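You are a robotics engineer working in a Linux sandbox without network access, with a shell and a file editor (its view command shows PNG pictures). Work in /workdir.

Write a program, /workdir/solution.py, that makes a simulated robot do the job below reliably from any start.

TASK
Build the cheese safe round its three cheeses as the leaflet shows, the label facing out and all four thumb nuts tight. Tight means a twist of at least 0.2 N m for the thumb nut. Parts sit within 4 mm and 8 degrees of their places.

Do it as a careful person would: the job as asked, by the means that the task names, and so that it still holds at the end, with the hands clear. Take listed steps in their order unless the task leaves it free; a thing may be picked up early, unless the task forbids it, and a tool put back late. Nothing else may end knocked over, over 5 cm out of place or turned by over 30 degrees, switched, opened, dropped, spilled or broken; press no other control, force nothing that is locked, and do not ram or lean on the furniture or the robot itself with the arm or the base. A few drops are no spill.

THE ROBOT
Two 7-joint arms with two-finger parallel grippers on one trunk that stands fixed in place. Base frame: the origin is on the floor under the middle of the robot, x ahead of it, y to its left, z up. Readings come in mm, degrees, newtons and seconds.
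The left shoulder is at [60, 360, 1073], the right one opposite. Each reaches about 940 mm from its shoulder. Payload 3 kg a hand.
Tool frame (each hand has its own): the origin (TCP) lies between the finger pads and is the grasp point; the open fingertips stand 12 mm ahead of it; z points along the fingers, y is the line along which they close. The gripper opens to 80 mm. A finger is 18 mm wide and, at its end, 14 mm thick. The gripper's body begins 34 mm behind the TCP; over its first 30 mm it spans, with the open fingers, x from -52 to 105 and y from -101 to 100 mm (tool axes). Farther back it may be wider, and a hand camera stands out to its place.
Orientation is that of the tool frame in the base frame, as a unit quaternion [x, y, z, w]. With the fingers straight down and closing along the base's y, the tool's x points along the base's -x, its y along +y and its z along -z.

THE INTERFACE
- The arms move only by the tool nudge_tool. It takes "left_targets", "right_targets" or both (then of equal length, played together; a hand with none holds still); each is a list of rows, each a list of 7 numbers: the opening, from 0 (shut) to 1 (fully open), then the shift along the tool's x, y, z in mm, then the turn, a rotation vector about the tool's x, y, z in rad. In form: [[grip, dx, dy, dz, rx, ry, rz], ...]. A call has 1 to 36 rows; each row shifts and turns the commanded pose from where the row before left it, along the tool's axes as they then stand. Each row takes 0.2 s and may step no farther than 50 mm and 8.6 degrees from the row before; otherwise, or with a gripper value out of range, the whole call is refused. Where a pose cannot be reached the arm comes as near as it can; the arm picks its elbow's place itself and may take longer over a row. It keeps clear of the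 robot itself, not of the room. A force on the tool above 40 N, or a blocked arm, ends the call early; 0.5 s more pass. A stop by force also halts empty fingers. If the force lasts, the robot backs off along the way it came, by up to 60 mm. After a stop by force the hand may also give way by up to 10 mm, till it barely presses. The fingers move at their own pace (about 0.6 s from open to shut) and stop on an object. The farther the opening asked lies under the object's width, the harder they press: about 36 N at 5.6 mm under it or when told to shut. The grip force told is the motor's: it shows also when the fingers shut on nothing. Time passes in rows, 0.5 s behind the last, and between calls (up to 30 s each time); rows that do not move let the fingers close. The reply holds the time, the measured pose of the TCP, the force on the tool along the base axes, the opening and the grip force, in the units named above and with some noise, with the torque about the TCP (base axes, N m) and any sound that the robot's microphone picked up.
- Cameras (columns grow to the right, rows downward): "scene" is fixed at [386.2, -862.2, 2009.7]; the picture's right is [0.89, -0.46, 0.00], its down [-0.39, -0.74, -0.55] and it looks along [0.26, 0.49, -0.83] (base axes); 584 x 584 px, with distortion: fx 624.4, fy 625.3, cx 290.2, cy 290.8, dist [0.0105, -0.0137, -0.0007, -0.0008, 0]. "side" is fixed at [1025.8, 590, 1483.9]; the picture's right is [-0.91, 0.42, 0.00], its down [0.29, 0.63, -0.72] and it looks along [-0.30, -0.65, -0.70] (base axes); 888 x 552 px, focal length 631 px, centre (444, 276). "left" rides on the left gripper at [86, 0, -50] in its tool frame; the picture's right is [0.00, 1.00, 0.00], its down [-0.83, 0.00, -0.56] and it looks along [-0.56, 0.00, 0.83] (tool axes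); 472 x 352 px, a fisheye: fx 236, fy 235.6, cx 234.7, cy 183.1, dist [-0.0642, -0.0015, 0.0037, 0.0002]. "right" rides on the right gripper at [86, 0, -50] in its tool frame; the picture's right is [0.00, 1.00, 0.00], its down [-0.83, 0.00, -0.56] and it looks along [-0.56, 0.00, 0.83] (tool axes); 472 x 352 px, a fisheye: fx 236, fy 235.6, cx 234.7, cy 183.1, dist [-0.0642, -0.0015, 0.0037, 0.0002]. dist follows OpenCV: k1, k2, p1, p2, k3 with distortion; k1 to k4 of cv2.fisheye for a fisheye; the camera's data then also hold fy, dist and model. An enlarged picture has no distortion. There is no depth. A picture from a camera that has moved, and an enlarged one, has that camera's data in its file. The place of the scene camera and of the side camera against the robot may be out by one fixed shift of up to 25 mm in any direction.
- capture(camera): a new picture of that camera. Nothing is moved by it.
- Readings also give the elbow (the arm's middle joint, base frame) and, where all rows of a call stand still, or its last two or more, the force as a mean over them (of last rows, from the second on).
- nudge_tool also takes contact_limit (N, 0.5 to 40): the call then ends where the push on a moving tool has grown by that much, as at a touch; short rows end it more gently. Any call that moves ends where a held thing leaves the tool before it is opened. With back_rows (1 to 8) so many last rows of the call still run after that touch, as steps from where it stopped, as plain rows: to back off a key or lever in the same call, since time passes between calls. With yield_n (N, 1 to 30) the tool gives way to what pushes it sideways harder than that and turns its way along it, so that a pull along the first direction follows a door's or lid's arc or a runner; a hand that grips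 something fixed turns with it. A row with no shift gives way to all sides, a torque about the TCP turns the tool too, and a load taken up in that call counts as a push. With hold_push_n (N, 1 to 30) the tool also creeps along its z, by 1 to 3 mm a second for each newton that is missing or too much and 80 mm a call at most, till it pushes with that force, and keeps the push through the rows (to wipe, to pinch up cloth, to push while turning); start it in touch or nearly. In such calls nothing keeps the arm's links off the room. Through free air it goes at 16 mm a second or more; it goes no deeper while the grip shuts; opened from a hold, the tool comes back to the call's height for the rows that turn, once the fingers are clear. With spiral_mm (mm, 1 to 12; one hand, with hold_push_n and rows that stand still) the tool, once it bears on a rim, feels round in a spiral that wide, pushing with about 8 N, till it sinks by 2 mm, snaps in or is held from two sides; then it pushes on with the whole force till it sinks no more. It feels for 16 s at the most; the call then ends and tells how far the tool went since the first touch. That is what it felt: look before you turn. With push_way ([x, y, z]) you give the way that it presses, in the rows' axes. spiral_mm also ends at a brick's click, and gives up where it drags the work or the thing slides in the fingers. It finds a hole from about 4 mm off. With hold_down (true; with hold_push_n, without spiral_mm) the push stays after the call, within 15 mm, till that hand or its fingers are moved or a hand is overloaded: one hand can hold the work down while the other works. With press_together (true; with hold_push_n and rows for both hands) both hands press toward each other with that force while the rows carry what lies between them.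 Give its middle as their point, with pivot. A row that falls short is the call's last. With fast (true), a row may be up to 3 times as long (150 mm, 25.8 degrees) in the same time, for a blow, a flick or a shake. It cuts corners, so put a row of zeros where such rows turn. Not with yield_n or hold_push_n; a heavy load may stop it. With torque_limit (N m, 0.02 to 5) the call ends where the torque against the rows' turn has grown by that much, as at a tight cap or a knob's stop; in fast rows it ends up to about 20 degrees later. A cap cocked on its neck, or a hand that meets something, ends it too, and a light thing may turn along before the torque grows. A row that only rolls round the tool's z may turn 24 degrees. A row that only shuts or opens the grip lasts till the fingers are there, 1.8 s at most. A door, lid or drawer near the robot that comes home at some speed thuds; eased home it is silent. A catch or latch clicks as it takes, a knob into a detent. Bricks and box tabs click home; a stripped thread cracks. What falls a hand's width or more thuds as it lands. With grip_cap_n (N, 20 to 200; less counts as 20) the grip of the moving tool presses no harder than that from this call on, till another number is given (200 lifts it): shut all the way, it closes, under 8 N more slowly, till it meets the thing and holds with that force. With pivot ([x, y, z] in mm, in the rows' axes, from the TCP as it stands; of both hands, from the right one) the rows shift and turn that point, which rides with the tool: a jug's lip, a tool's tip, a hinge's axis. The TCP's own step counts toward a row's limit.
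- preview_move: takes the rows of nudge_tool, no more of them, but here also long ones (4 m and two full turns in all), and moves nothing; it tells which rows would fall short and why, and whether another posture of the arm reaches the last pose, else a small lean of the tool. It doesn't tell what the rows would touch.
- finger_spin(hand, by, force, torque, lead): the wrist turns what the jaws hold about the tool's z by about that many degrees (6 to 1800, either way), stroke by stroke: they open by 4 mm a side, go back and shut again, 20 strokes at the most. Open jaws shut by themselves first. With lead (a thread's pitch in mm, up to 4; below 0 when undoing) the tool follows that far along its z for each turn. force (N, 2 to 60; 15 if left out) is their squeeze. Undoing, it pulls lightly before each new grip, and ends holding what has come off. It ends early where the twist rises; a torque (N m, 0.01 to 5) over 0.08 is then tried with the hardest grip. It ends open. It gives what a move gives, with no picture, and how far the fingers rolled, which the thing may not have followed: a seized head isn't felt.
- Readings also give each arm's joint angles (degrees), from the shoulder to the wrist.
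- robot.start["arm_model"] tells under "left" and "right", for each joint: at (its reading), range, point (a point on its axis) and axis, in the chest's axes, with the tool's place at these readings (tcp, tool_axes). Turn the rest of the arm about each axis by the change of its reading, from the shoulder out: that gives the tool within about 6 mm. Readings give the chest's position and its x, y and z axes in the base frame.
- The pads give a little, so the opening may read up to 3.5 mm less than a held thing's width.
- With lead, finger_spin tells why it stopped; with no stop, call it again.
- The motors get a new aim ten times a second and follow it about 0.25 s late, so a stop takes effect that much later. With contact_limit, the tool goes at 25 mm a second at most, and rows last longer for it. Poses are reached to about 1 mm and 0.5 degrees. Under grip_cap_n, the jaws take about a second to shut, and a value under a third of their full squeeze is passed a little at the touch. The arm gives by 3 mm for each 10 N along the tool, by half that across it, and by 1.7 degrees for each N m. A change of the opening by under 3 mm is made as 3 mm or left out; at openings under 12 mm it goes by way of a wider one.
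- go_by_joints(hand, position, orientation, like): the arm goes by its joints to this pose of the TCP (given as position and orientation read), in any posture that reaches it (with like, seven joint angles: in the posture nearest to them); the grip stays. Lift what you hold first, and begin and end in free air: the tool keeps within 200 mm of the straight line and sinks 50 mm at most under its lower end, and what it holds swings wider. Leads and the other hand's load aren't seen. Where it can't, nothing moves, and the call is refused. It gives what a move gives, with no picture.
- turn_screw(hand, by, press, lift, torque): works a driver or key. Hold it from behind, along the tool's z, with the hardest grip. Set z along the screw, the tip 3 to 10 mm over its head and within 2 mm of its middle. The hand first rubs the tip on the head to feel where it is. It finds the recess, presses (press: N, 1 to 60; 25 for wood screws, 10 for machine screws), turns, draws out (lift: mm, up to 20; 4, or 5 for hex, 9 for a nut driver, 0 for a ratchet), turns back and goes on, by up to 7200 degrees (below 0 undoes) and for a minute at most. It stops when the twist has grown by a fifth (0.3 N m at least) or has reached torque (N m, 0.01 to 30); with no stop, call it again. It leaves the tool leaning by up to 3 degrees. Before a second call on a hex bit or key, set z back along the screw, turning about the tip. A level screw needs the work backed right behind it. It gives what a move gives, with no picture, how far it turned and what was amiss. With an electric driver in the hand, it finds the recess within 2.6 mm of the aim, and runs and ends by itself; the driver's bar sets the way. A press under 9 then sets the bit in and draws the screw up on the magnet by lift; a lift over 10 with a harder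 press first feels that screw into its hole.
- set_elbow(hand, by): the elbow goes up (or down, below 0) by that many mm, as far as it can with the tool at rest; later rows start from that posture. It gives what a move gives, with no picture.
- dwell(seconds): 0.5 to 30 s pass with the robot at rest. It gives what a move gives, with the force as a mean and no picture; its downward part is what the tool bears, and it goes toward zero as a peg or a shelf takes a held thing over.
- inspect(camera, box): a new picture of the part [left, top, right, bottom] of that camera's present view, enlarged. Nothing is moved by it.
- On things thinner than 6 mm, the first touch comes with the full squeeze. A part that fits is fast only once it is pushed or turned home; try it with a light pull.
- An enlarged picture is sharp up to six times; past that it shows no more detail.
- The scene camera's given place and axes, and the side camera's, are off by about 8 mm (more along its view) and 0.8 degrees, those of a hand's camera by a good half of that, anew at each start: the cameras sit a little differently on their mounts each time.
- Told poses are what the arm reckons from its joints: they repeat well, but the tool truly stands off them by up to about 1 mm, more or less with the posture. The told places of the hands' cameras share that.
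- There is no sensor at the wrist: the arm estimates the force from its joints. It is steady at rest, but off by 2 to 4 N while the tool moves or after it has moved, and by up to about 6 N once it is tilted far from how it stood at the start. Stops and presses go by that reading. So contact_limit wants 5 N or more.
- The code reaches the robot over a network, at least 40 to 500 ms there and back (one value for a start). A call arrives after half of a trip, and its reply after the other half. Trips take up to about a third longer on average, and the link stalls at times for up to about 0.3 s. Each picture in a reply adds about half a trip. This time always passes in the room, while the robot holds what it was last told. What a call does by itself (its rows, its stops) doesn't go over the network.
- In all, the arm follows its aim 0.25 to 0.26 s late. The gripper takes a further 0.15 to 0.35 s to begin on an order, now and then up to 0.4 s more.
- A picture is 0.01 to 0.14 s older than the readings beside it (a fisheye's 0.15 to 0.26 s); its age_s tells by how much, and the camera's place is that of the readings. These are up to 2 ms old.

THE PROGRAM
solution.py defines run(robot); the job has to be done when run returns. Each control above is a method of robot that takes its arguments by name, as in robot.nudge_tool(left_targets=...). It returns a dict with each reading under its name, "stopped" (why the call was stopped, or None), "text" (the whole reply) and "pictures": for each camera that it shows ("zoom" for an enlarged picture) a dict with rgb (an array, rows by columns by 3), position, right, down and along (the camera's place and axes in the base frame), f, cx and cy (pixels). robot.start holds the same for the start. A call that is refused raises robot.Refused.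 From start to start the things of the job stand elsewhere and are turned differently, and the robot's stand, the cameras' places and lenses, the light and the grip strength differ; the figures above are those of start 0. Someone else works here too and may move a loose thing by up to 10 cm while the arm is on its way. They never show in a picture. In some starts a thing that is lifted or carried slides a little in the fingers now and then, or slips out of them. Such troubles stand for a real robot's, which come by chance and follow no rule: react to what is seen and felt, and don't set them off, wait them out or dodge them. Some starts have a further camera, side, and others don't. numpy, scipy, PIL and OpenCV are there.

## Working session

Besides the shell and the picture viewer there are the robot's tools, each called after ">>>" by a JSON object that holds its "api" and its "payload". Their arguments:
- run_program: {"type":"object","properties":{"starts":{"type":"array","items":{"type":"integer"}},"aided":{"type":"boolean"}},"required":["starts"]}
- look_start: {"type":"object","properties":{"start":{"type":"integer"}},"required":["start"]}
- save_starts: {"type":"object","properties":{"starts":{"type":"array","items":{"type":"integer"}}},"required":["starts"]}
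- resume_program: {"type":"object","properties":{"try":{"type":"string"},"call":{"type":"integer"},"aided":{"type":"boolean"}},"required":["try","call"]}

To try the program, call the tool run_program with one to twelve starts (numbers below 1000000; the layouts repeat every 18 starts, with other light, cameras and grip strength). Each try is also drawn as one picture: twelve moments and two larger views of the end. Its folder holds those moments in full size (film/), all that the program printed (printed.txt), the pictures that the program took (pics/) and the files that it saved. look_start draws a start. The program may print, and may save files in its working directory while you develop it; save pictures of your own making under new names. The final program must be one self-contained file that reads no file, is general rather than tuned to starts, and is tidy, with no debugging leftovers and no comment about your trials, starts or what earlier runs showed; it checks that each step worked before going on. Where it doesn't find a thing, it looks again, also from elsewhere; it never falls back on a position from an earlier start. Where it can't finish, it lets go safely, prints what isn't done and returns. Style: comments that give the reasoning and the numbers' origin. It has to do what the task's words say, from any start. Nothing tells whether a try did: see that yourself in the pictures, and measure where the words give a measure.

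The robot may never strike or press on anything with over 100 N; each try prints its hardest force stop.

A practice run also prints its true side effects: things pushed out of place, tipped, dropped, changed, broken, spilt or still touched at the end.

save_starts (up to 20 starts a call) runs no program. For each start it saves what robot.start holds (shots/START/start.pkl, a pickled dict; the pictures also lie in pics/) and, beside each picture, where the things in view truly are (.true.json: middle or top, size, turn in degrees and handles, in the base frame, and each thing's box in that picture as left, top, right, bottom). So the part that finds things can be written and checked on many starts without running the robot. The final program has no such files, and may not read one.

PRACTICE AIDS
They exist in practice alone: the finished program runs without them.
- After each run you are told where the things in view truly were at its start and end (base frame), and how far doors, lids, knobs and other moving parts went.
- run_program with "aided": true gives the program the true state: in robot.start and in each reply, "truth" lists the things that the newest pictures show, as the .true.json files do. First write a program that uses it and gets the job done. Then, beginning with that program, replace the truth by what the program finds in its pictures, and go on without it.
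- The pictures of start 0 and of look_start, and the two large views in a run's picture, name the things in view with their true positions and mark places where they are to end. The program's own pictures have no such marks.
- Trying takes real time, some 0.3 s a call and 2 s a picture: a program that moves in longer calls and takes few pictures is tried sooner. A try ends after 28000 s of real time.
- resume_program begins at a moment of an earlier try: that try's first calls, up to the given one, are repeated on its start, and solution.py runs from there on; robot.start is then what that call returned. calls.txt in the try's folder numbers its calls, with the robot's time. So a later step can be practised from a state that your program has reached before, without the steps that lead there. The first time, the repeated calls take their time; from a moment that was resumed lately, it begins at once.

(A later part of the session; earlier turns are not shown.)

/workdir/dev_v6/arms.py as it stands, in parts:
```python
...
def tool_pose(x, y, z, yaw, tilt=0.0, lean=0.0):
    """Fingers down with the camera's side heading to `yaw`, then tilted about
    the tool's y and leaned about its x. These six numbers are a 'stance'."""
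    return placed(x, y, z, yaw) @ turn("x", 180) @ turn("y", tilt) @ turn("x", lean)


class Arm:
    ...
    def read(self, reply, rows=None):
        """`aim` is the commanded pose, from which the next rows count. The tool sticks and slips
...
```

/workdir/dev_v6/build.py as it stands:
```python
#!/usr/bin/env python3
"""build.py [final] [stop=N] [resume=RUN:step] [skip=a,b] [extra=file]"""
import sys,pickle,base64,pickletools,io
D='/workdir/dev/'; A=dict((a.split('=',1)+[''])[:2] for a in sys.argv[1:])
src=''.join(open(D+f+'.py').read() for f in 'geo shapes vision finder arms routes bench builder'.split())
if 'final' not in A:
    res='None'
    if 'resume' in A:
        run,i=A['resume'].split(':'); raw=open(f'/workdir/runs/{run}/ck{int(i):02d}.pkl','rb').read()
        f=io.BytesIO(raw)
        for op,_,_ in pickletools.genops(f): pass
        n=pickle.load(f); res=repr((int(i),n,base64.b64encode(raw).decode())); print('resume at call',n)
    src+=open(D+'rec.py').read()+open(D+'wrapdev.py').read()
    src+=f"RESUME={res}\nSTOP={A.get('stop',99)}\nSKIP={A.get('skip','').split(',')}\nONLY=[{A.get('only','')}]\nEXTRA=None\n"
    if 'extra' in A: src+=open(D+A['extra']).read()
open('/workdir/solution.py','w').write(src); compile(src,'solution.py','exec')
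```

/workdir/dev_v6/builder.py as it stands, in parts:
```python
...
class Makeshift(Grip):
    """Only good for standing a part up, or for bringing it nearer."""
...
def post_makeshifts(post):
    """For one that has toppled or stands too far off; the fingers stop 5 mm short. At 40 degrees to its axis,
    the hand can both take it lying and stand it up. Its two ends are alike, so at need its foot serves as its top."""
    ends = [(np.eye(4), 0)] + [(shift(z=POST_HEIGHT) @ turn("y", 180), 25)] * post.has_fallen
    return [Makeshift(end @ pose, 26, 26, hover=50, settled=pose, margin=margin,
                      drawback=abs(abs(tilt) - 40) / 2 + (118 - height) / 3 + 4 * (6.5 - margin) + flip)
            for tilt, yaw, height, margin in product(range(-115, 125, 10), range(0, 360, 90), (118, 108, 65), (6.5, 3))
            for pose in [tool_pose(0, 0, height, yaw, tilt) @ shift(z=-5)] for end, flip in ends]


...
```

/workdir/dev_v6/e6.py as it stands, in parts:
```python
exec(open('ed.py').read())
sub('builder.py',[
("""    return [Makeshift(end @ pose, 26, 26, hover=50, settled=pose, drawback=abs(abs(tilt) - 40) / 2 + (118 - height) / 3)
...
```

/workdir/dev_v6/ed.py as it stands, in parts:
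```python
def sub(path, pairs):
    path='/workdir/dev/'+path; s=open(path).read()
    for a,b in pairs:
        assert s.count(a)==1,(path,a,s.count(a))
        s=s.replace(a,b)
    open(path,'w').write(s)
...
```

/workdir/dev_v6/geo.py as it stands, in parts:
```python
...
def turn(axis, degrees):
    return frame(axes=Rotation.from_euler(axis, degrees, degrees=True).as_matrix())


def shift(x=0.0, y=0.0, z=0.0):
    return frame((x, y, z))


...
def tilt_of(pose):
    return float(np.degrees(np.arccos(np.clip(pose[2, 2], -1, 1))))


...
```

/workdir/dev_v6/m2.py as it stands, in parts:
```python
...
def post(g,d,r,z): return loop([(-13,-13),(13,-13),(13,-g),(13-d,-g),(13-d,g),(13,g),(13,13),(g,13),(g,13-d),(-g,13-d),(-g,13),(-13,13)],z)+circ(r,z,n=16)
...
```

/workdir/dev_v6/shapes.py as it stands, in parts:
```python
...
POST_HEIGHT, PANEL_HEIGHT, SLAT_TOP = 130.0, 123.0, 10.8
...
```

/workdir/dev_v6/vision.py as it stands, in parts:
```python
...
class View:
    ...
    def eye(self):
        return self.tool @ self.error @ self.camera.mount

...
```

```bash
cd /workdir; for d in runs/015_*; do if grep -q proto $d/log.txt; then echo $d; grep -h "proto\|\] T \|SPIN\|PROBE" $d/log.txt | sed "s/{'middle': //; s/'turn[a-z_]*': //; s/  */ /g" | cut -c1-150 | head -130; break; fi; done
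```

```text
runs/015_start21
[185 300] ===== 21 proto 1
[203 326] T started toolyaw 70.2 z 915.4 Mz 0.24 w 23.8 g 27.4 {'centre': [742.0, -549.0, 909.0], 'yaw': 113.0, 'tilt': 0, 'foot_top_z': [900.0, 918.0
[206 335] T stroke toolyaw 69.2 z 914.4 Mz 0.05 w 23.9 g 14.8 {'centre': [742.0, -550.0, 908.0], 'yaw': -156.0, 'tilt': 0, 'foot_top_z': [899.0, 917.0
[209 344] T stroke toolyaw 69.3 z 913.8 Mz 0.03 w 23.9 g 14.7 {'centre': [742.0, -549.0, 907.0], 'yaw': -66.0, 'tilt': 0, 'foot_top_z': [898.0, 916.0]
[212 353] T stroke toolyaw 69.6 z 913.0 Mz 0.08 w 23.9 g 14.2 {'centre': [741.0, -550.0, 907.0], 'yaw': 24.0, 'tilt': 0, 'foot_top_z': [898.0, 916.0]}
[215 362] T stroke toolyaw 69.2 z 912.2 Mz 0.12 w 23.9 g 15.2 {'centre': [742.0, -549.0, 906.0], 'yaw': 114.0, 'tilt': 0, 'foot_top_z': [897.0, 915.0]
[218 371] T stroke toolyaw 69.5 z 911.6 Mz 0.05 w 24.4 g 16.5 {'centre': [741.0, -550.0, 905.0], 'yaw': -163.0, 'tilt': 0, 'foot_top_z': [896.0, 914.0
[221 379] T stroke toolyaw 69.8 z 910.9 Mz 0.09 w 24.4 g 16.1 {'centre': [741.0, -549.0, 904.0], 'yaw': -83.0, 'tilt': 0, 'foot_top_z': [895.0, 913.0]
[224 388] T stroke toolyaw 69.2 z 910.5 Mz -0.12 w 23.9 g 16.0 {'centre': [742.0, -549.0, 904.0], 'yaw': -5.0, 'tilt': 0, 'foot_top_z': [895.0, 913.0]
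[226 394] T back toolyaw 349.6 z 909.3 Mz 0.14 w 24.4 g 16.0 {'centre': [742.0, -549.0, 904.0], 'yaw': -5.0, 'tilt': 0, 'foot_top_z': [895.0, 913.0]} 
[228 396] T +40 toolyaw 309.7 z 909.2 Mz 0.04 w 24.4 g 16.4 {'centre': [742.0, -549.0, 903.0], 'yaw': -45.0, 'tilt': 0, 'foot_top_z': [894.0, 912.0]} 
[230 398] T +40 toolyaw 269.8 z 909.2 Mz 0.14 w 24.4 g 16.4 {'centre': [742.0, -549.0, 903.0], 'yaw': -85.0, 'tilt': 0, 'foot_top_z': [894.0, 912.0]} 
[232 401] T +40 toolyaw 229.5 z 908.8 Mz 0.17 w 24.4 g 16.7 {'centre': [741.0, -549.0, 903.0], 'yaw': -124.0, 'tilt': 0, 'foot_top_z': [894.0, 912.0]}
[234 403] T +40 toolyaw 189.6 z 908.7 Mz 0.03 w 24.3 g 16.1 {'centre': [741.0, -550.0, 903.0], 'yaw': -162.0, 'tilt': 0, 'foot_top_z': [894.0, 912.0]}
[236 405] T +40 toolyaw 149.5 z 908.7 Mz 0.08 w 23.9 g 14.5 {'centre': [741.0, -550.0, 903.0], 'yaw': 164.0, 'tilt': 0, 'foot_top_z': [894.0, 912.0]} 
[238 407] T +40 toolyaw 110.0 z 908.6 Mz 0.26 w 23.9 g 14.6 {'centre': [741.0, -550.0, 903.0], 'yaw': 124.0, 'tilt': 0, 'foot_top_z': [894.0, 912.0]} 
[240 410] T +40 toolyaw 69.4 z 908.9 Mz -0.15 w 24.1 g 15.0 {'centre': [741.0, -550.0, 903.0], 'yaw': 111.0, 'tilt': 0, 'foot_top_z': [894.0, 912.0]} 
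[242 415] T back toolyaw 349.7 z 909.9 Mz 0.04 w 24.4 g 16.3 {'centre': [742.0, -549.0, 903.0], 'yaw': 111.0, 'tilt': 0, 'foot_top_z': [894.0, 912.0]}
[244 417] T +40 toolyaw 309.4 z 909.6 Mz -0.03 w 24.1 g 14.9 {'centre': [742.0, -549.0, 903.0], 'yaw': 111.0, 'tilt': 0, 'foot_top_z': [894.0, 912.0]}
[246 420] T probe toolyaw 349.9 z 909.0 Mz 0.02 w 24.4 g 26.9 {'centre': [742.0, -549.0, 903.0], 'yaw': 111.0, 'tilt': 0, 'foot_top_z': [894.0, 912.0]
[248 422] T +2 toolyaw 347.9 z 909.0 Mz 0.07 w 24.4 g 27.0 {'centre': [742.0, -549.0, 903.0], 'yaw': 111.0, 'tilt': 0, 'foot_top_z': [894.0, 912.0]} -
[250 424] T +2 toolyaw 345.9 z 909.0 Mz 0.02 w 24.3 g 26.7 {'centre': [742.0, -549.0, 903.0], 'yaw': 111.0, 'tilt': 0, 'foot_top_z': [894.0, 912.0]} -
[252 425] T +2 toolyaw 343.8 z 909.0 Mz 0.15 w 24.2 g 27.1 {'centre': [742.0, -549.0, 903.0], 'yaw': 111.0, 'tilt': 0, 'foot_top_z': [894.0, 912.0]} -
[254 427] T open toolyaw 343.8 z 909.0 Mz 0.08 w 33.1 g 0.1 {'centre': [742.0, -549.0, 903.0], 'yaw': 111.0, 'tilt': 0, 'foot_top_z': [894.0, 912.0]} 
[256 428] T shut toolyaw 343.8 z 909.0 Mz 0.09 w 24.2 g 27.0 {'centre': [742.0, -549.0, 903.0], 'yaw': 111.0, 'tilt': 0, 'foot_top_z': [894.0, 912.0]}
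[258 430] T +2 toolyaw 341.6 z 909.0 Mz 0.1 w 24.1 g 27.2 {'centre': [742.0, -549.0, 903.0], 'yaw': 111.0, 'tilt': 0, 'foot_top_z': [894.0, 912.0]} -9
[260 431] T +2 toolyaw 339.4 z 909.0 Mz 0.06 w 23.9 g 26.8 {'centre': [742.0, -549.0, 903.0], 'yaw': 111.0, 'tilt': 0, 'foot_top_z': [894.0, 912.0]} -
[262 433] T +2 toolyaw 337.7 z 909.0 Mz 0.18 w 23.8 g 27.4 {'centre': [742.0, -549.0, 903.0], 'yaw': 111.0, 'tilt': 0, 'foot_top_z': [894.0, 912.0]} -
[264 434] T open toolyaw 337.7 z 909.0 Mz 0.12 w 32.8 g 0.0 {'centre': [742.0, -549.0, 903.0], 'yaw': 111.0, 'tilt': 0, 'foot_top_z': [894.0, 912.0]} 
[266 436] T shut toolyaw 337.6 z 909.0 Mz -0.06 w 23.8 g 26.6 {'centre': [742.0, -549.0, 903.0], 'yaw': 111.0, 'tilt': 0, 'foot_top_z': [894.0, 912.0]
[268 438] T +2 toolyaw 335.9 z 909.0 Mz 0.25 w 23.8 g 27.4 {'centre': [742.0, -549.0, 903.0], 'yaw': 111.0, 'tilt': 0, 'foot_top_z': [894.0, 912.0]} -
[270 439] T +2 toolyaw 334.0 z 909.0 Mz 0.4 w 23.8 g 26.6 {'centre': [742.0, -549.0, 903.0], 'yaw': 110.0, 'tilt': 0, 'foot_top_z': [894.0, 912.0]} -9
[272 441] T +2 toolyaw 332.0 z 909.0 Mz 0.44 w 23.8 g 27.3 {'centre': [742.0, -549.0, 903.0], 'yaw': 109.0, 'tilt': 0, 'foot_top_z': [894.0, 912.0]} -
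[274 443] T open toolyaw 331.5 z 909.0 Mz 0.22 w 32.8 g 0.1 {'centre': [742.0, -549.0, 903.0], 'yaw': 108.0, 'tilt': 0, 'foot_top_z': [894.0, 912.0]} 
[276 444] T shut toolyaw 331.5 z 909.0 Mz 0.15 w 23.8 g 26.9 {'centre': [742.0, -549.0, 903.0], 'yaw': 108.0, 'tilt': 0, 'foot_top_z': [894.0, 912.0]}
[278 446] T +20 toolyaw 311.6 z 908.9 Mz 0.01 w 24.3 g 26.9 {'centre': [742.0, -549.0, 903.0], 'yaw': 105.0, 'tilt': 0, 'foot_top_z': [894.0, 912.0]} 
[280 449] T +20 toolyaw 292.0 z 908.7 Mz 0.26 w 24.2 g 27.2 {'centre': [742.0, -549.0, 903.0], 'yaw': 105.0, 'tilt': 0, 'foot_top_z': [894.0, 912.0]} 
[282 451] T +20 toolyaw 271.6 z 908.7 Mz -0.02 w 23.8 g 27.1 {'centre': [742.0, -549.0, 903.0], 'yaw': 105.0, 'tilt': 0, 'foot_top_z': [894.0, 912.0]}
[284 453] T open toolyaw 271.6 z 908.7 Mz 0.09 w 32.8 g 0.1 {'centre': [742.0, -549.0, 903.0], 'yaw': 105.0, 'tilt': 0, 'foot_top_z': [894.0, 912.0]} 
[288 455] ===== 22 proto 3
[304 477] T started toolyaw 365.3 z 915.2 Mz 0.3 w 23.8 g 26.9 {'centre': [744.0, -359.0, 909.0], 'yaw': -9.0, 'tilt': 0, 'foot_top_z': [900.0, 918.0]
[307 484] T stroke toolyaw 84.8 z 914.3 Mz 0.2 w 23.9 g 16.2 {'centre': [744.0, -359.0, 908.0], 'yaw': 71.0, 'tilt': 0, 'foot_top_z': [899.0, 917.0]} 
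[310 493] T stroke toolyaw 85.4 z 913.4 Mz 0.14 w 24.4 g 15.7 {'centre': [744.0, -359.0, 907.0], 'yaw': 153.0, 'tilt': 0, 'foot_top_z': [898.0, 916.0]
[313 502] T stroke toolyaw 85.1 z 913.0 Mz 0.06 w 24.6 g 16.1 {'centre': [744.0, -359.0, 907.0], 'yaw': -126.0, 'tilt': 0, 'foot_top_z': [898.0, 916.0
[316 511] T stroke toolyaw 85.4 z 912.0 Mz 0.08 w 23.9 g 16.2 {'centre': [744.0, -359.0, 906.0], 'yaw': -48.0, 'tilt': 0, 'foot_top_z': [897.0, 915.0]
[319 520] T stroke toolyaw 84.6 z 911.3 Mz 0.12 w 23.9 g 14.9 {'centre': [744.0, -359.0, 905.0], 'yaw': 40.0, 'tilt': 0, 'foot_top_z': [896.0, 914.0]}
[322 528] T stroke toolyaw 85.2 z 910.1 Mz 0.08 w 24.4 g 16.1 {'centre': [744.0, -359.0, 904.0], 'yaw': 121.0, 'tilt': 0, 'foot_top_z': [895.0, 913.0]
[325 538] T stroke toolyaw 85.1 z 910.1 Mz 0.1 w 24.4 g 16.4 {'centre': [744.0, -359.0, 904.0], 'yaw': -159.0, 'tilt': 0, 'foot_top_z': [895.0, 913.0]
[326 576] SPIN {'by': 500, 'force': 15, 'torque': 0.3} {'stopped': None, 'clock': 576.2, 'fingers rolled': 500.0, 'strokes': 4} clock: 576.2 left_posi
[327 576] T spun toolyaw 125.4 z 909.7 Mz 0.07 w 38.0 g 0.1 {'centre': [744.0, -359.0, 903.0], 'yaw': -11.0, 'tilt': 0, 'foot_top_z': [894.0, 912.0]} 
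[328 618] SPIN {'by': 500, 'force': 15, 'torque': 0.3} {'stopped': None, 'clock': 618.4, 'fingers rolled': 500.0, 'strokes': 5} clock: 618.4 left_posi
[329 618] T spun toolyaw 165.6 z 910.0 Mz 0.01 w 37.6 g 0.0 {'centre': [744.0, -359.0, 903.0], 'yaw': -13.0, 'tilt': 0, 'foot_top_z': [894.0, 912.0]} 
[330 647] SPIN {'by': 500, 'force': 15, 'torque': 0.3} {'stopped': 'the twist at the wrist rose to the torque asked for', 'clock': 647.4, 'fingers rol
[331 647] T spun toolyaw 118.2 z 909.6 Mz 0.07 w 38.7 g 0.0 {'centre': [744.0, -359.0, 903.0], 'yaw': -16.0, 'tilt': 0, 'foot_top_z': [894.0, 912.0]} 
[333 652] T probe toolyaw 365.2 z 909.7 Mz 0.09 w 24.1 g 27.0 {'centre': [744.0, -359.0, 903.0], 'yaw': -16.0, 'tilt': 0, 'foot_top_z': [894.0, 912.0]
[335 654] T +2 toolyaw 362.7 z 909.7 Mz 0.12 w 23.9 g 27.3 {'centre': [744.0, -359.0, 903.0], 'yaw': -16.0, 'tilt': 0, 'foot_top_z': [894.0, 912.0]} -
[337 655] T +2 toolyaw 361.1 z 909.7 Mz 0.14 w 23.8 g 26.9 {'centre': [744.0, -359.0, 903.0], 'yaw': -16.0, 'tilt': 0, 'foot_top_z': [894.0, 912.0]} -
[339 657] T +2 toolyaw 359.2 z 909.7 Mz 0.07 w 23.8 g 26.5 {'centre': [744.0, -359.0, 903.0], 'yaw': -16.0, 'tilt': 0, 'foot_top_z': [894.0, 912.0]} -
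[341 658] T open toolyaw 359.2 z 909.7 Mz 0.06 w 32.8 g 0.0 {'centre': [744.0, -359.0, 903.0], 'yaw': -16.0, 'tilt': 0, 'foot_top_z': [894.0, 912.0]} 
[343 659] T shut toolyaw 359.2 z 909.6 Mz 0.14 w 23.8 g 27.0 {'centre': [744.0, -359.0, 903.0], 'yaw': -16.0, 'tilt': 0, 'foot_top_z': [894.0, 912.0]}
[345 661] T +2 toolyaw 357.6 z 909.6 Mz 0.36 w 23.8 g 26.9 {'centre': [744.0, -359.0, 903.0], 'yaw': -16.0, 'tilt': 0, 'foot_top_z': [894.0, 912.0]} -
[347 662] T +2 toolyaw 355.5 z 909.6 Mz 0.34 w 23.8 g 27.0 {'centre': [744.0, -359.0, 903.0], 'yaw': -16.0, 'tilt': 0, 'foot_top_z': [894.0, 912.0]} -
[349 664] T +2 toolyaw 353.3 z 909.6 Mz 0.42 w 23.9 g 27.1 {'centre': [744.0, -359.0, 903.0], 'yaw': -16.0, 'tilt': 0, 'foot_top_z': [894.0, 912.0]} -
[351 665] T open toolyaw 353.1 z 909.6 Mz 0.15 w 32.9 g 0.0 {'centre': [744.0, -359.0, 903.0], 'yaw': -16.0, 'tilt': 0, 'foot_top_z': [894.0, 912.0]} 
[353 667] T shut toolyaw 353.1 z 909.6 Mz 0.1 w 24.1 g 26.5 {'centre': [744.0, -359.0, 903.0], 'yaw': -16.0, 'tilt': 0, 'foot_top_z': [894.0, 912.0]} 
[355 668] T +2 toolyaw 351.5 z 909.6 Mz 0.33 w 24.1 g 27.5 {'centre': [744.0, -359.0, 903.0], 'yaw': -16.0, 'tilt': 0, 'foot_top_z': [894.0, 912.0]} -
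[357 670] T +2 toolyaw 349.3 z 909.6 Mz 0.36 w 24.2 g 27.1 {'centre': [744.0, -359.0, 903.0], 'yaw': -16.0, 'tilt': 0, 'foot_top_z': [894.0, 912.0]} -
[359 672] T +2 toolyaw 347.3 z 909.5 Mz 0.29 w 24.3 g 27.0 {'centre': [744.0, -359.0, 903.0], 'yaw': -16.0, 'tilt': 0, 'foot_top_z': [894.0, 912.0]} -
[361 673] T open toolyaw 347.3 z 909.5 Mz 0.09 w 33.3 g 0.0 {'centre': [744.0, -359.0, 903.0], 'yaw': -16.0, 'tilt': 0, 'foot_top_z': [894.0, 912.0]} 
[363 675] T shut toolyaw 347.3 z 909.5 Mz 0.01 w 24.3 g 27.1 {'centre': [744.0, -359.0, 903.0], 'yaw': -16.0, 'tilt': 0, 'foot_top_z': [894.0, 912.0]}
[365 677] T +20 toolyaw 327.4 z 909.5 Mz 0.1 w 23.8 g 27.2 {'centre': [744.0, -359.0, 903.0], 'yaw': -16.0, 'tilt': 0, 'foot_top_z': [894.0, 912.0]} -
[367 680] T +20 toolyaw 307.1 z 909.5 Mz -0.05 w 24.2 g 27.0 {'centre': [744.0, -359.0, 903.0], 'yaw': -16.0, 'tilt': 0, 'foot_top_z': [894.0, 912.0]}
[369 682] T +20 toolyaw 287.2 z 909.5 Mz 0.05 w 24.3 g 27.2 {'centre': [744.0, -359.0, 903.0], 'yaw': -16.0, 'tilt': 0, 'foot_top_z': [894.0, 912.0]} 
[371 684] T open toolyaw 287.2 z 909.5 Mz -0.07 w 33.3 g 0.1 {'centre': [744.0, -359.0, 903.0], 'yaw': -16.0, 'tilt': 0, 'foot_top_z': [894.0, 912.0]}
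```

```bash
cd /workdir; grep -h "proto\|\] T \|SPIN" runs/015_start23/log.txt | sed "s/{'centre': [^]]*], //; s/'tilt.*//; s/  */ /g" | cut -c1-150 | head -80; for s in 53 54 55 56 57 58 50 52 34 43 33 35; do echo -n "$s: "; grep -o " w2[3-6]\.[0-9] g[0-9.]*" runs/021_start$s/log.txt | awk '{print substr($2,2)}' | sort -n | tail -1; done
```

```text
[192 328] ===== 21 proto 4
[208 352] T started toolyaw 350.4 z 915.0 Mz -0.15 w 23.7 g 43.4 'yaw': 32.0, 
[211 358] T stroke toolyaw 70.6 z 914.3 Mz -0.25 w 23.5 g 43.0 'yaw': 114.0, 
[214 367] T stroke toolyaw 70.6 z 912.9 Mz -0.29 w 24.1 g 43.0 'yaw': -167.0, 
[217 375] T stroke toolyaw 70.5 z 912.5 Mz -0.14 w 23.7 g 42.8 'yaw': -89.0, 
[220 384] T stroke toolyaw 70.9 z 912.1 Mz -0.19 w 23.7 g 43.0 'yaw': -6.0, 
[223 393] T stroke toolyaw 70.6 z 910.5 Mz -0.34 w 24.1 g 42.7 'yaw': 73.0, 
[226 402] T stroke toolyaw 70.4 z 910.7 Mz -0.1 w 23.7 g 42.5 'yaw': 149.0, 
[229 411] T stroke toolyaw 70.6 z 909.5 Mz -0.18 w 23.7 g 43.3 'yaw': -131.0, 
[232 420] T stroke toolyaw 70.9 z 909.3 Mz -0.36 w 24.1 g 42.6 'yaw': 14.0, 
[235 429] T stroke toolyaw 70.7 z 909.6 Mz -0.17 w 24.1 g 42.7 'yaw': 13.0, 
[238 438] T stroke toolyaw 70.7 z 909.5 Mz -0.07 w 24.1 g 42.6 'yaw': 13.0, 
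[241 448] T stroke toolyaw 70.6 z 909.4 Mz -0.23 w 24.1 g 42.9 'yaw': 13.0, 
[243 453] T probe toolyaw 350.9 z 909.4 Mz -0.04 w 23.9 g 42.6 'yaw': 13.0, 
[245 454] T +2 toolyaw 349.2 z 909.4 Mz -0.05 w 23.9 g 43.5 'yaw': 13.0, 
[247 456] T +2 toolyaw 347.1 z 909.4 Mz 0.06 w 24.1 g 43.3 'yaw': 13.0, 
[249 458] T +2 toolyaw 345.1 z 909.4 Mz 0.05 w 24.1 g 42.8 'yaw': 12.0, 
[251 460] T open toolyaw 344.9 z 909.4 Mz -0.25 w 33.2 g 0.0 'yaw': 12.0, 
[253 462] T shut toolyaw 344.9 z 909.4 Mz -0.39 w 24.1 g 43.3 'yaw': 12.0, 
[255 464] T +2 toolyaw 343.1 z 909.4 Mz -0.25 w 24.1 g 43.5 'yaw': 12.0, 
[257 466] T +2 toolyaw 341.0 z 909.4 Mz -0.06 w 24.1 g 43.1 'yaw': 12.0, 
[259 467] T +2 toolyaw 339.0 z 909.4 Mz -0.2 w 24.1 g 43.1 'yaw': 12.0, 
[261 469] T open toolyaw 338.8 z 909.3 Mz -0.31 w 33.2 g 0.0 'yaw': 12.0, 
[263 471] T shut toolyaw 338.8 z 909.4 Mz -0.41 w 24.1 g 42.9 'yaw': 12.0, 
[265 473] T +2 toolyaw 336.8 z 909.4 Mz -0.15 w 24.1 g 43.2 'yaw': 12.0, 
[267 474] T +2 toolyaw 334.9 z 909.4 Mz -0.27 w 23.9 g 42.9 'yaw': 12.0, 
[269 476] T +2 toolyaw 332.7 z 909.4 Mz -0.31 w 23.7 g 43.5 'yaw': 12.0, 
[271 478] T open toolyaw 332.6 z 909.4 Mz -0.19 w 32.8 g 0.0 'yaw': 12.0, 
[273 480] T shut toolyaw 332.5 z 909.5 Mz -0.37 w 23.7 g 42.7 'yaw': 12.0, 
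[275 482] T +20 toolyaw 313.0 z 909.4 Mz -0.1 w 24.1 g 43.1 'yaw': 12.0, 
[277 485] T +20 toolyaw 293.4 z 909.4 Mz 0.39 w 23.7 g 42.6 'yaw': 12.0, 
[279 488] T +20 toolyaw 272.4 z 909.5 Mz -0.25 w 23.7 g 42.8 'yaw': 12.0, 
[281 489] T open toolyaw 272.8 z 909.5 Mz -0.18 w 32.8 g 0.1 'yaw': 12.0, 
[285 492] ===== 22 proto 2
[301 517] T started toolyaw 366.1 z 915.2 Mz -0.23 w 24.1 g 43.1 'yaw': 12.0, 
[304 522] T stroke toolyaw 86.6 z 913.7 Mz -0.25 w 24.6 g 17.4 'yaw': 12.0, 
[307 531] T stroke toolyaw 86.1 z 913.5 Mz -0.27 w 23.9 g 16.7 'yaw': 12.0, 
[310 540] T stroke toolyaw 86.4 z 912.7 Mz -0.29 w 23.9 g 19.6 'yaw': 12.0, 
[313 549] T stroke toolyaw 86.3 z 912.3 Mz -0.16 w 24.4 g 16.8 'yaw': 12.0, 
[314 612] SPIN {'by': 1500, 'force': 25, 'torque': 0.25} {'stopped': None, 'clock': 611.9, 'fingers rolled': 930.0, 'strokes': 6} clock: 611.9 left_po
[315 612] T spun toolyaw 55.9 z 910.2 Mz -0.18 w 37.8 g 0.1 'yaw': 12.0, 
[317 617] T probe toolyaw 366.7 z 910.6 Mz -0.14 w 23.9 g 42.7 'yaw': 12.0, 
[319 619] T +2 toolyaw 364.4 z 910.6 Mz -0.25 w 23.9 g 43.6 'yaw': 12.0, 
[321 621] T +2 toolyaw 362.6 z 910.6 Mz -0.22 w 23.9 g 42.8 'yaw': 12.0, 
[323 623] T +2 toolyaw 360.5 z 910.6 Mz -0.28 w 23.9 g 42.6 'yaw': 12.0, 
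[325 625] T open toolyaw 360.5 z 910.6 Mz -0.3 w 33.0 g 0.1 'yaw': 12.0, 
[327 626] T shut toolyaw 360.5 z 910.6 Mz -0.3 w 23.9 g 43.1 'yaw': 12.0, 
[329 628] T +2 toolyaw 358.7 z 910.6 Mz -0.35 w 23.9 g 43.1 'yaw': 12.0, 
[331 630] T +2 toolyaw 356.6 z 910.5 Mz -0.29 w 23.9 g 43.4 'yaw': 12.0, 
[333 632] T +2 toolyaw 354.5 z 910.5 Mz -0.28 w 23.9 g 42.9 'yaw': 12.0, 
[335 634] T open toolyaw 354.5 z 910.6 Mz -0.29 w 33.0 g 0.0 'yaw': 12.0, 
[337 636] T shut toolyaw 354.5 z 910.5 Mz -0.28 w 23.9 g 43.5 'yaw': 12.0, 
[339 637] T +2 toolyaw 352.3 z 910.5 Mz -0.34 w 23.9 g 42.8 'yaw': 12.0, 
[341 639] T +2 toolyaw 350.5 z 910.5 Mz -0.28 w 23.9 g 43.0 'yaw': 12.0, 
[343 641] T +2 toolyaw 348.4 z 910.5 Mz -0.3 w 23.9 g 42.8 'yaw': 12.0, 
[345 643] T open toolyaw 348.4 z 910.5 Mz -0.28 w 33.0 g 0.1 'yaw': 12.0, 
[347 644] T shut toolyaw 348.4 z 910.5 Mz -0.28 w 23.9 g 43.4 'yaw': 12.0, 
[349 647] T +20 toolyaw 328.4 z 910.5 Mz -0.31 w 23.9 g 43.3 'yaw': 12.0, 
[351 650] T +20 toolyaw 308.3 z 910.4 Mz -0.17 w 23.9 g 42.6 'yaw': 12.0, 
[353 652] T +20 toolyaw 288.3 z 910.4 Mz -0.21 w 23.9 g 43.2 'yaw': 12.0, 
[355 654] T open toolyaw 288.3 z 910.3 Mz -0.22 w 33.0 g 0.0 'yaw': 12.0, 
53: 33.8
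54: 29.7
55: 21.7
56: 27.8
57: 23.7
58: 24.0
50: 27.0
52: 43.6
34: 28.4
43: 42.7
33: 23.6
35: 41.7
```

```bash
cd /workdir; cat dev/ed.py; cat > /tmp/e.py <<'E'
exec(open('/workdir/dev/ed.py').read())
sub('builder',[('''    the hand can both take it lying and stand it up. Its two ends are alike, so at need its foot serves as its top."""
    ends = [(np.eye(4), 0)] + [(shift(z=POST_HEIGHT) @ turn("y", 180), 25)] * post.has_fallen
    return [Makeshift(end @ pose, 26, 26, hover=50, settled=pose, margin=margin,
                      drawback=abs(abs(tilt) - 40) / 2 + (118 - height) / 3 + 4 * (6.5 - margin) + flip)
            for tilt, yaw, height, margin in product(range(-115, 125, 10), range(0, 360, 90), (118, 108, 65), (6.5, 3))
            for pose in [tool_pose(0, 0, height, yaw, tilt) @ shift(z=-5)] for end, flip in ends]
''','''    the hand can both take it lying and stand it up. By its foot, it can only be laid down again, nearer."""
    ends = [(np.eye(4), 0)] + [(shift(z=POST_HEIGHT) @ turn("y", 180), 80)] * post.has_fallen
    return [Makeshift(end @ pose, 26, 26, hover=50, margin=margin,
                      drawback=abs(abs(tilt) - 40) / 2 + (118 - height) / 3 + 4 * (6.5 - margin) + detour)
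            for tilt, yaw, height, margin in product(range(-115, 125, 10), range(0, 360, 90), (118, 108, 65), (6.5, 3))
            for pose in [tool_pose(0, 0, height, yaw, tilt) @ shift(z=-5)] for end, detour in ends]
''')])
E
python3 /tmp/e.py; cat dev/fake.py | head -150 | cut -c1-220
```

```text
def sub(path, pairs):
    path='/workdir/dev/'+path; s=open(path).read()
    for a,b in pairs:
        assert s.count(a)==1,(path,a,s.count(a))
        s=s.replace(a,b)
    open(path,'w').write(s)
def cut(path,a,b,new):
    path='/workdir/dev/'+path; s=open(path).read(); i=s.index(a); j=s.index(b,i) if b else len(s)
    open(path,'w').write(s[:i]+new+s[j:])
#!/usr/bin/env python3
"""Kinematic smoke test of solution.py (dev build): blank pictures, fits pretend to succeed."""
import sys,os,pickle,copy,json,glob,time
import numpy as np
from scipy.spatial.transform import Rotation as R
S=int(sys.argv[1]); os.makedirs('/tmp/fake_start%d'%S,exist_ok=True); os.chdir('/tmp/fake_start%d'%S); S%=18
G={'__name__':'sol'}; 
import types; M=types.ModuleType('sol'); sys.modules['sol']=M; G=M.__dict__
exec(compile(open('/workdir/solution.py').read(),'solution.py','exec'),G)
exec(open('/workdir/dev/devtools.py').read(),G)
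globals().update({k:v for k,v in G.items() if k not in('print','__name__')})
exec(open('/workdir/dev/ik.py').read())
class Fake:
    class Refused(Exception): pass
    def __init__(s):
        s.start=pickle.load(open(f'/workdir/shots/{S}/start.pkl','rb')); s.t=0
        s.P={h:frame(s.start[h+'_position'],R.from_quat(s.start[h+'_orientation']).as_matrix()) for h in('left','right')}
        s.mount={h:inverse(s.P[h])@told_pose(s.start['pictures'][h]) for h in s.P}
        s.w={h:80. for h in s.P}; s.g={h:0 for h in s.P}; s.n=0; s.pics=0
        s.ik={h:IK(s.start['arm_model'][h]) for h in s.P}; s.q={h:s.ik[h].solve(np.radians(s.start[h+'_joint angles']),s.P[h])[0] for h in s.P}
    def rep(s,**k):
        r=dict(clock=s.t,stopped=None,text='',pictures={},truth=[dict(name=n,centre=[740,-100,750],yaw=s.n*40,foot_top_z=[740,760]) for n in ('thumb nut','grooved post','goat cheese','ashed cheese','washed cheese','short
        for h,P in s.P.items():
            r.update({h+'_position':list(P[:3,3]),h+'_orientation':list(R.from_matrix(P[:3,:3]).as_quat()),h+'_gripper_width':s.w[h],h+'_grip_force':s.g[h],h+'_contact_force':[0,0,0],h+'_moment':[0,0,.01*s.g[h]],h+'_join
        r.update(k); return r
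    def nudge_tool(s,left_targets=None,right_targets=None,**o):
        for h,rows in(('left',left_targets),('right',right_targets)):
            if not rows: continue
            assert 1<=len(rows)<=36
            for r in rows:
                assert 0<=r[0]<=1 and np.linalg.norm(r[1:4])<=50 and np.degrees(np.linalg.norm(r[4:]))<=(24 if not any(r[1:6]) else 8.6),r
                s.P[h]=s.P[h]@from_step(np.array(r[1:]))
                if any(r[1:]):
                    s.q[h],e=s.ik[h].solve(s.q[h],s.P[h]); q=np.degrees(s.q[h]); JS.append((h,*q))
                    if (e>2e-3 or q[5]<6) and s.n!=WARN[0]: WARN[0]=s.n; print('  !! joints',h,'miss' if e>2e-3 else 'wrist',q.round().astype(int).tolist(),getattr(B[0],h).stance(s.P[h]).round().astype(int).tolist(),geta
                if watch(h,s.P[h],r,o): s.w[h]=0; s.g[h]=0; return s.rep(stopped='the held thing left the tool')
            w=80*rows[-1][0]; s.w[h]=w; s.g[h]=0
            if WIDTH[h] is not None:
                if w<WIDTH[h]: s.w[h]=WIDTH[h]; s.g[h]=30
                elif 'nut' not in str(getattr(B[0],h).grip and getattr(B[0],h).grip.width==25 and 'nut'): WIDTH[h]=None
            a=getattr(B[0],h)
            if a.spare_reach(s.P[h][:3,3],s.P[h][:3,2])<0: print('  !! out of reach',h,a.stance(s.P[h]))
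        s.t+=.2*len(left_targets or right_targets)+.8; s.n+=1
        return s.rep()
    def pic(s,h):
        p=dict(s.start['pictures'][h]); E=s.P[h]@s.mount[h]
        p.update(position=E[:3,3],right=E[:3,0],down=E[:3,1],along=E[:3,2]); s.t+=.5; s.pics+=1
        return p
    def capture(s,camera): return s.rep(pictures={camera:s.pic(camera)})
    def inspect(s,camera,box): return s.rep(pictures={'zoom':s.pic(camera)})
    def go_by_joints(s,hand,position,orientation,like): s.P[hand]=frame(position,R.from_quat(orientation).as_matrix()); s.q[hand]=s.ik[hand].solve(np.radians(like),s.P[hand],it=99)[0]; return s.rep()
    def preview_move(s,left_targets=None,right_targets=None):
        h='left' if left_targets else 'right'; P,q=s.P[h],s.q[h]; rows=left_targets or right_targets; assert 1<=len(rows)<=36
        for r in rows:
            for k in range(3):
                q,e=s.ik[h].solve(q,P@from_step(np.array(r[1:])*(k+1)/3))
            P=P@from_step(np.array(r[1:]))
            if e>2e-3: print('  !! preview short',h); return {h+' hand would fall short':'x','pictures':{}}
        return {'pictures':{}}
    def dwell(s,seconds): s.t+=seconds; return s.rep()
    def finger_spin(s,hand,by,**k):
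        s.P[hand]=s.P[hand]@shift(z=k.get('lead',0)*by/360); s.t+=30; return s.rep(**{'fingers rolled':100})
DROPS=[]; JS=[]; WARN=[0]; STAT={}; RNG=np.random.default_rng(int(sys.argv[1])); A=dict(a.split('=') for a in sys.argv if '=' in a); FELL=set()
def fake_search(s,part):
    others=[p for p in s.in_room() if p is not part]; k=part.kind
    if part in FELL:
        FELL.discard(part)
        for i in range(500):
            shape=TOPPLED.get(k,SHAPES[k]); att=turn('x',RNG.choice([90,-90]) if k in TOPPLED else RNG.choice([180,90]) if k=='nut' else 103 if k=='ashed cheese' else RNG.choice([180,90]) if 'cheese' in k else 0)
            yaw=yaw_of(part.pose)+RNG.normal()*15 if k in PANELS else RNG.uniform(0,360)
            off=(turn('z',yaw)@att)[:2,2]*62+RNG.normal(size=2)*(20+i) if k in PANELS else RNG.normal(size=2)*(40+i)
            g=Part(k,placed(*(part.middle[:2]+off),TABLE,yaw)@shape.resting(att),shape=shape)
            if g.middle[0]>590 and clearance(shift(0,0,3000),0,s.cloud([part]))>0 and nearest_box(apply(inverse(g.pose),s.cloud([part])),np.array([[g.shape.low,g.shape.high]]),9)>3: break
        part.pose,part.shape=g.pose,shape
    elif k=='base' or part.seat is not None: pass
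    elif k in('roof','base','rack'): part.pose=placed(*part.place[:2],ground_at(part.middle,others),yaw_of(part.pose))
    elif k not in PANELS:
        t=tilt_of(part.pose); up=part.pose[:3,2]
        if t<(11 if k=='post' else 45): part.shape=SHAPES[k]; att=np.eye(4)
        else: att=turn('z',np.degrees(np.arctan2(up[1],up[0])))@turn('y',90 if t<112 or k=='post' else 180)
        part.pose=shift(*part.middle[:2],ground_at(part.middle,others))@part.shape.resting(att)
    else: part.pose=shift(z=TABLE+3-part.middle[2])@part.pose
    print('\n  search',k,part.middle.round(),'yaw %.0f tilt %.0f'%(yaw_of(part.pose),tilt_of(part.pose)),'t',round(s.robot._r.t))
Bench.search=fake_search
def watch(h,P,r,o):
    b=B[0]; a=getattr(b,h)
    if not b.parts or np.linalg.norm(r[1:4])<6 or o: return
    if a.held and a.held.kind.split()[-1] in A.get('drop','').split(',') and WIDTH[h] and DROPS.count(a.held)<int(A.get('n',1)) and RNG.random()<float(A.get('p',.02)):
        DROPS.append(a.held)
        WIDTH[h]=None; FELL.add(a.held); return True
    if a.held:
        low=apply(P@a.held.pose,a.held.shape.hull)[:,2].min()-TABLE; t=STAT.setdefault(a.held.kind.split()[-1],np.zeros(3)); t+=np.linalg.norm(r[1:4])*np.array([1,low>40,low>100])
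    if 'clear' in sys.argv and not(a.squeeze>2 and not a.held):
        c=clearance(P,a.width,b.cloud(),a.held); t=table_clearance(P,a.width,a.held)
        if min(c,t)<2.5: print('  !! close',h,a.held and a.held.kind,round(c,1),round(t,1),a.stance(P).round(),min(b.in_room(),key=lambda p:clearance(P,a.width,apply(p.pose,p.shape.skin),a.held)).kind)
    if a.spare_reach(P[:3,3],P[:3,2])<2 or abs(a.twist(P))>152: print('  !! reach/twist',h,a.stance(P).round(),a.twist(P))
WIDTH={'left':None,'right':None}; B=[None]
_c0=Bench.close_on
def close_on(s,arm,part,grip): WIDTH[arm.name]=grip.width; return _c0(s,arm,part,grip)
Bench.close_on=close_on
f0=G['fit']
def fit_(views,freedoms,*a,**k):
    b={p:p.pose for p in freedoms}
    if 'real' in sys.argv: f0(views,freedoms,*a,**k)
    for p in b: p.pose=b[p]
    return {p:1. for p in b}
EndFace.measured_pose=lambda s:s.pose; EndFace.moved_since=lambda s,e:0; G['label_side']=lambda v,p:-1
G['fit']=fit_; G['fit_held']=lambda *a:1.
def survey(s):
    B[0]=s; s.parts=[p for p in truth_parts(S) if p.kind in SHAPES]
    for p in s.parts:
        if p.kind in('base','roof','rack') : p.pose=nearest_turn(p.pose,-90,180)
        if 'cheese' in p.kind: goat=p; p.pose=placed(*p.place,-90)
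    nuts=s.all_of('nut')
    while len(s.all_of('nut'))<4:
        q=np.r_[RNG.uniform((630,-20),(730,80)),TABLE]
        if np.linalg.norm((s.cloud()-q)[:,:2],axis=1).min()>RNG.uniform(25,50): s.parts.append(Part('nut',shift(*q)))
    ch=s.all_of(*CHEESES); d=ch[0].place-ch[1].place
    s.parts.append(Part('slate',placed(*np.mean([c.place[:2] for c in ch],0),TABLE,np.degrees(np.arctan2(d[1],d[0])))))
    s.parts+=[Part('stand',p.pose@shift(z=-8)) for p in s.all_of(*PANELS)]
    for k in A.get('move','').split(','):
        for p in s.all_of(k)[:2]:
            P0=p.pose
            for i in range(300):
                a=RNG.normal()*.6; p.pose=shift(*(100-i/4)*np.array([np.cos(a),np.sin(a)]))@P0
                if apply(p.pose,p.shape.hull)[:,0].max()<1000 and nearest_box(apply(inverse(p.pose),s.cloud([p])),np.array([[p.shape.low,p.shape.high]]),39)>20: break
            else: p.pose=P0
            print('  search moved',k,p.place.round())
    for a in s.arms: a.camera.table_tone=np.array([0,0,5.])
Builder.survey=survey
_pl0=Rig.play
def _pl(s,rows,**o):
    r=_pl0(s,rows,**o)
    if r and 'injected' in r:
        for a in rows:
            if a.held: FELL.add(a.held); WIDTH[a.name]=None
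    return r
Rig.play=_pl
_sd0=Bench.stand_down
def _sd(s):
    with open('end.pkl','wb') as f: G['_Pk'](f).dump(s)
    _sd0(s)
Bench.stand_down=_sd
r=Fake(); t=time.time(); G['run'](r); print('\nsim',r.t,'moves',r.n,'pics',r.pics,'cpu',time.time()-t)
for h in('left','right'):
    J_=np.array([j[1:] for j in JS if j[0]==h]); print('RANGE',h,J_.min(0).round().astype(int).tolist(),J_.max(0).round().astype(int).tolist())
print({k:v.round().tolist() for k,v in STAT.items()})
print(''.join(l.split('PRINT')[0][-700:] for l in open('log.txt').read().split('EXC')[1:]))Traceback (most recent call last):
  File "/tmp/e.py", line 2, in <module>
    sub('builder',[('''    the hand can both take it lying and stand it up. Its two ends are alike, so at need its foot serves as its top."""
    ~~~^^^^^^^^^^^^^^^^^^^^^^^^^^^^^^^^^^^^^^^^^^^^^^^^^^^^^^^^^^^^^^^^^^^^^^^^^^^^^^^^^^^^^^^^^^^^^^^^^^^^^^^^^^^^^^^^^^^^^^^^^^^^^^^^^^^^^^
        ends = [(np.eye(4), 0)] + [(shift(z=POST_HEIGHT) @ turn("y", 180), 25)] * post.has_fallen
        ^^^^^^^^^^^^^^^^^^^^^^^^^^^^^^^^^^^^^^^^^^^^^^^^^^^^^^^^^^^^^^^^^^^^^^^^^^^^^^^^^^^^^^^^^
    ...<9 lines>...
                for pose in [tool_pose(0, 0, height, yaw, tilt) @ shift(z=-5)] for end, detour in ends]
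                ^^^^^^^^^^^^^^^^^^^^^^^^^^^^^^^^^^^^^^^^^^^^^^^^^^^^^^^^^^^^^^^^^^^^^^^^^^^^^^^^^^^^^^^
    ''')])
    ^^^^^^
  File "<string>", line 2, in sub
FileNotFoundError: [Errno 2] No such file or directory: '/workdir/dev/builder'
```

```bash
cd /workdir; cat > /tmp/e.py <<'E'
exec(open('/workdir/dev/ed.py').read())
sub('builder.py',[('''    the hand can both take it lying and stand it up. Its two ends are alike, so at need its foot serves as its top."""
    ends = [(np.eye(4), 0)] + [(shift(z=POST_HEIGHT) @ turn("y", 180), 25)] * post.has_fallen
    return [Makeshift(end @ pose, 26, 26, hover=50, settled=pose, margin=margin,
                      drawback=abs(abs(tilt) - 40) / 2 + (118 - height) / 3 + 4 * (6.5 - margin) + flip)
            for tilt, yaw, height, margin in product(range(-115, 125, 10), range(0, 360, 90), (118, 108, 65), (6.5, 3))
            for pose in [tool_pose(0, 0, height, yaw, tilt) @ shift(z=-5)] for end, flip in ends]
''','''    the hand can both take it lying and stand it up. By its foot, it is only laid down again in a better place;
    if that hasn't helped, the foot serves as its top, since the two ends are alike."""
    ends = [(np.eye(4), 0)] + [(shift(z=POST_HEIGHT) @ turn("y", 180), 60)] * post.has_fallen
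    was_laid_down = post.home is not None and tilt_of(post.home) > 45
    return [Makeshift(end @ pose, 26, 26, hover=50, settled=pose if was_laid_down else None, margin=margin,
                      drawback=abs(abs(tilt) - 40) / 2 + (118 - height) / 3 + 4 * (6.5 - margin) + detour)
            for tilt, yaw, height, margin in product(range(-115, 125, 10), range(0, 360, 90), (118, 108, 65), (6.5, 3))
            for pose in [tool_pose(0, 0, height, yaw, tilt) @ shift(z=-5)] for end, detour in ends]
''')])
E
python3 /tmp/e.py; python3 dev/build.py stop=12 "skip=goat cheese,ashed cheese,washed cheese"; cat dev/fakeall.sh dev/fsum.sh; timeout 570 bash dev/fakeall.sh 0 drop=post p=0.03 n=1; bash dev/fsum.sh 0 2 | cut -c1-200 | tail -40
```

```text
#!/bin/bash
# fakeall.sh offset args...
o=$1; shift; cd /workdir/dev
for s in 0 1 2 3 4 5 6 7 8; do python3 fake.py $((s+o)) "$@" > /tmp/f$s.txt 2>&1; done & for s in 9 10 11 12 13 14 15 16 17; do python3 fake.py $((s+o)) "$@" > /tmp/f$s.txt 2>&1; done; wait
for s in $(seq 0 17); do echo "== $s" $(grep -oE "FAILED.{0,90}|sim [0-9]*|cpu [0-9]*" /tmp/f$s.txt | head -3) "|" $(grep -E "^  search" /tmp/f$s.txt | sed -E 's/  search //; s/panel//; s/ t [0-9]+//; s/\. / /g; s/ +/ /g' | head -${1:-5} | tr '\n' ';'); grep -oE "!! .*|Starting.*" /tmp/f$s.txt | grep -v "None.*base\|left the tool\|right roof 25" | sed 's/Starting the step again//' | cut -c1-100| head -${2:-3}; done
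== 2 sim 594 cpu 28 |
!! preview short right
!! joints left wrist [29, 32, -8, 117, 9, 4, -1] [692, 122, 865, 164, -27, 0] post
== 3 FAILED post 2 Failure('no post came to hand') sim 265 cpu 19 |
== 4 sim 400 cpu 37 |
!! preview short left
!! preview short left
== 5 FAILED post 1 Failure('no post came to hand') sim 202 cpu 7 |
== 6 sim 308 cpu 7 |
== 7 sim 663 cpu 77 |
!! preview short right
!! preview short right
== 8 sim 500 cpu 26 |
!! preview short right
!! preview short left
== 9 sim 485 cpu 52 |
!! preview short right
!! preview short right
== 10 FAILED post 4 Failure('the post can be neither taken nor slid where it is') sim 329 cpu 15 |
== 11 sim 423 cpu 22 |
!! preview short right
!! joints right wrist [31, 44, -6, 100, 7, 4, 0] [749, -49, 856, 200, -32, 0] post
== 12 sim 548 cpu 43 |
!! preview short right
!! preview short right
== 13 sim 384 cpu 14 |
!! preview short right
!! joints left wrist [-21, 29, 21, 139, 25, 6, -79] [561, 353, 771, 128, -15, 0] 
== 14 sim 478 cpu 33 |
!! preview short right
!! preview short right
== 15 sim 486 cpu 31 |
!! joints left wrist [39, 36, -16, 111, -11, 4, 30] [702, 57, 878, 170, -32, 0] post
!! preview short right
== 16 sim 486 cpu 25 |
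!! preview short right
!! preview short right
== 17 sim 507 cpu 34 |
!! preview short left
!! preview short left
```

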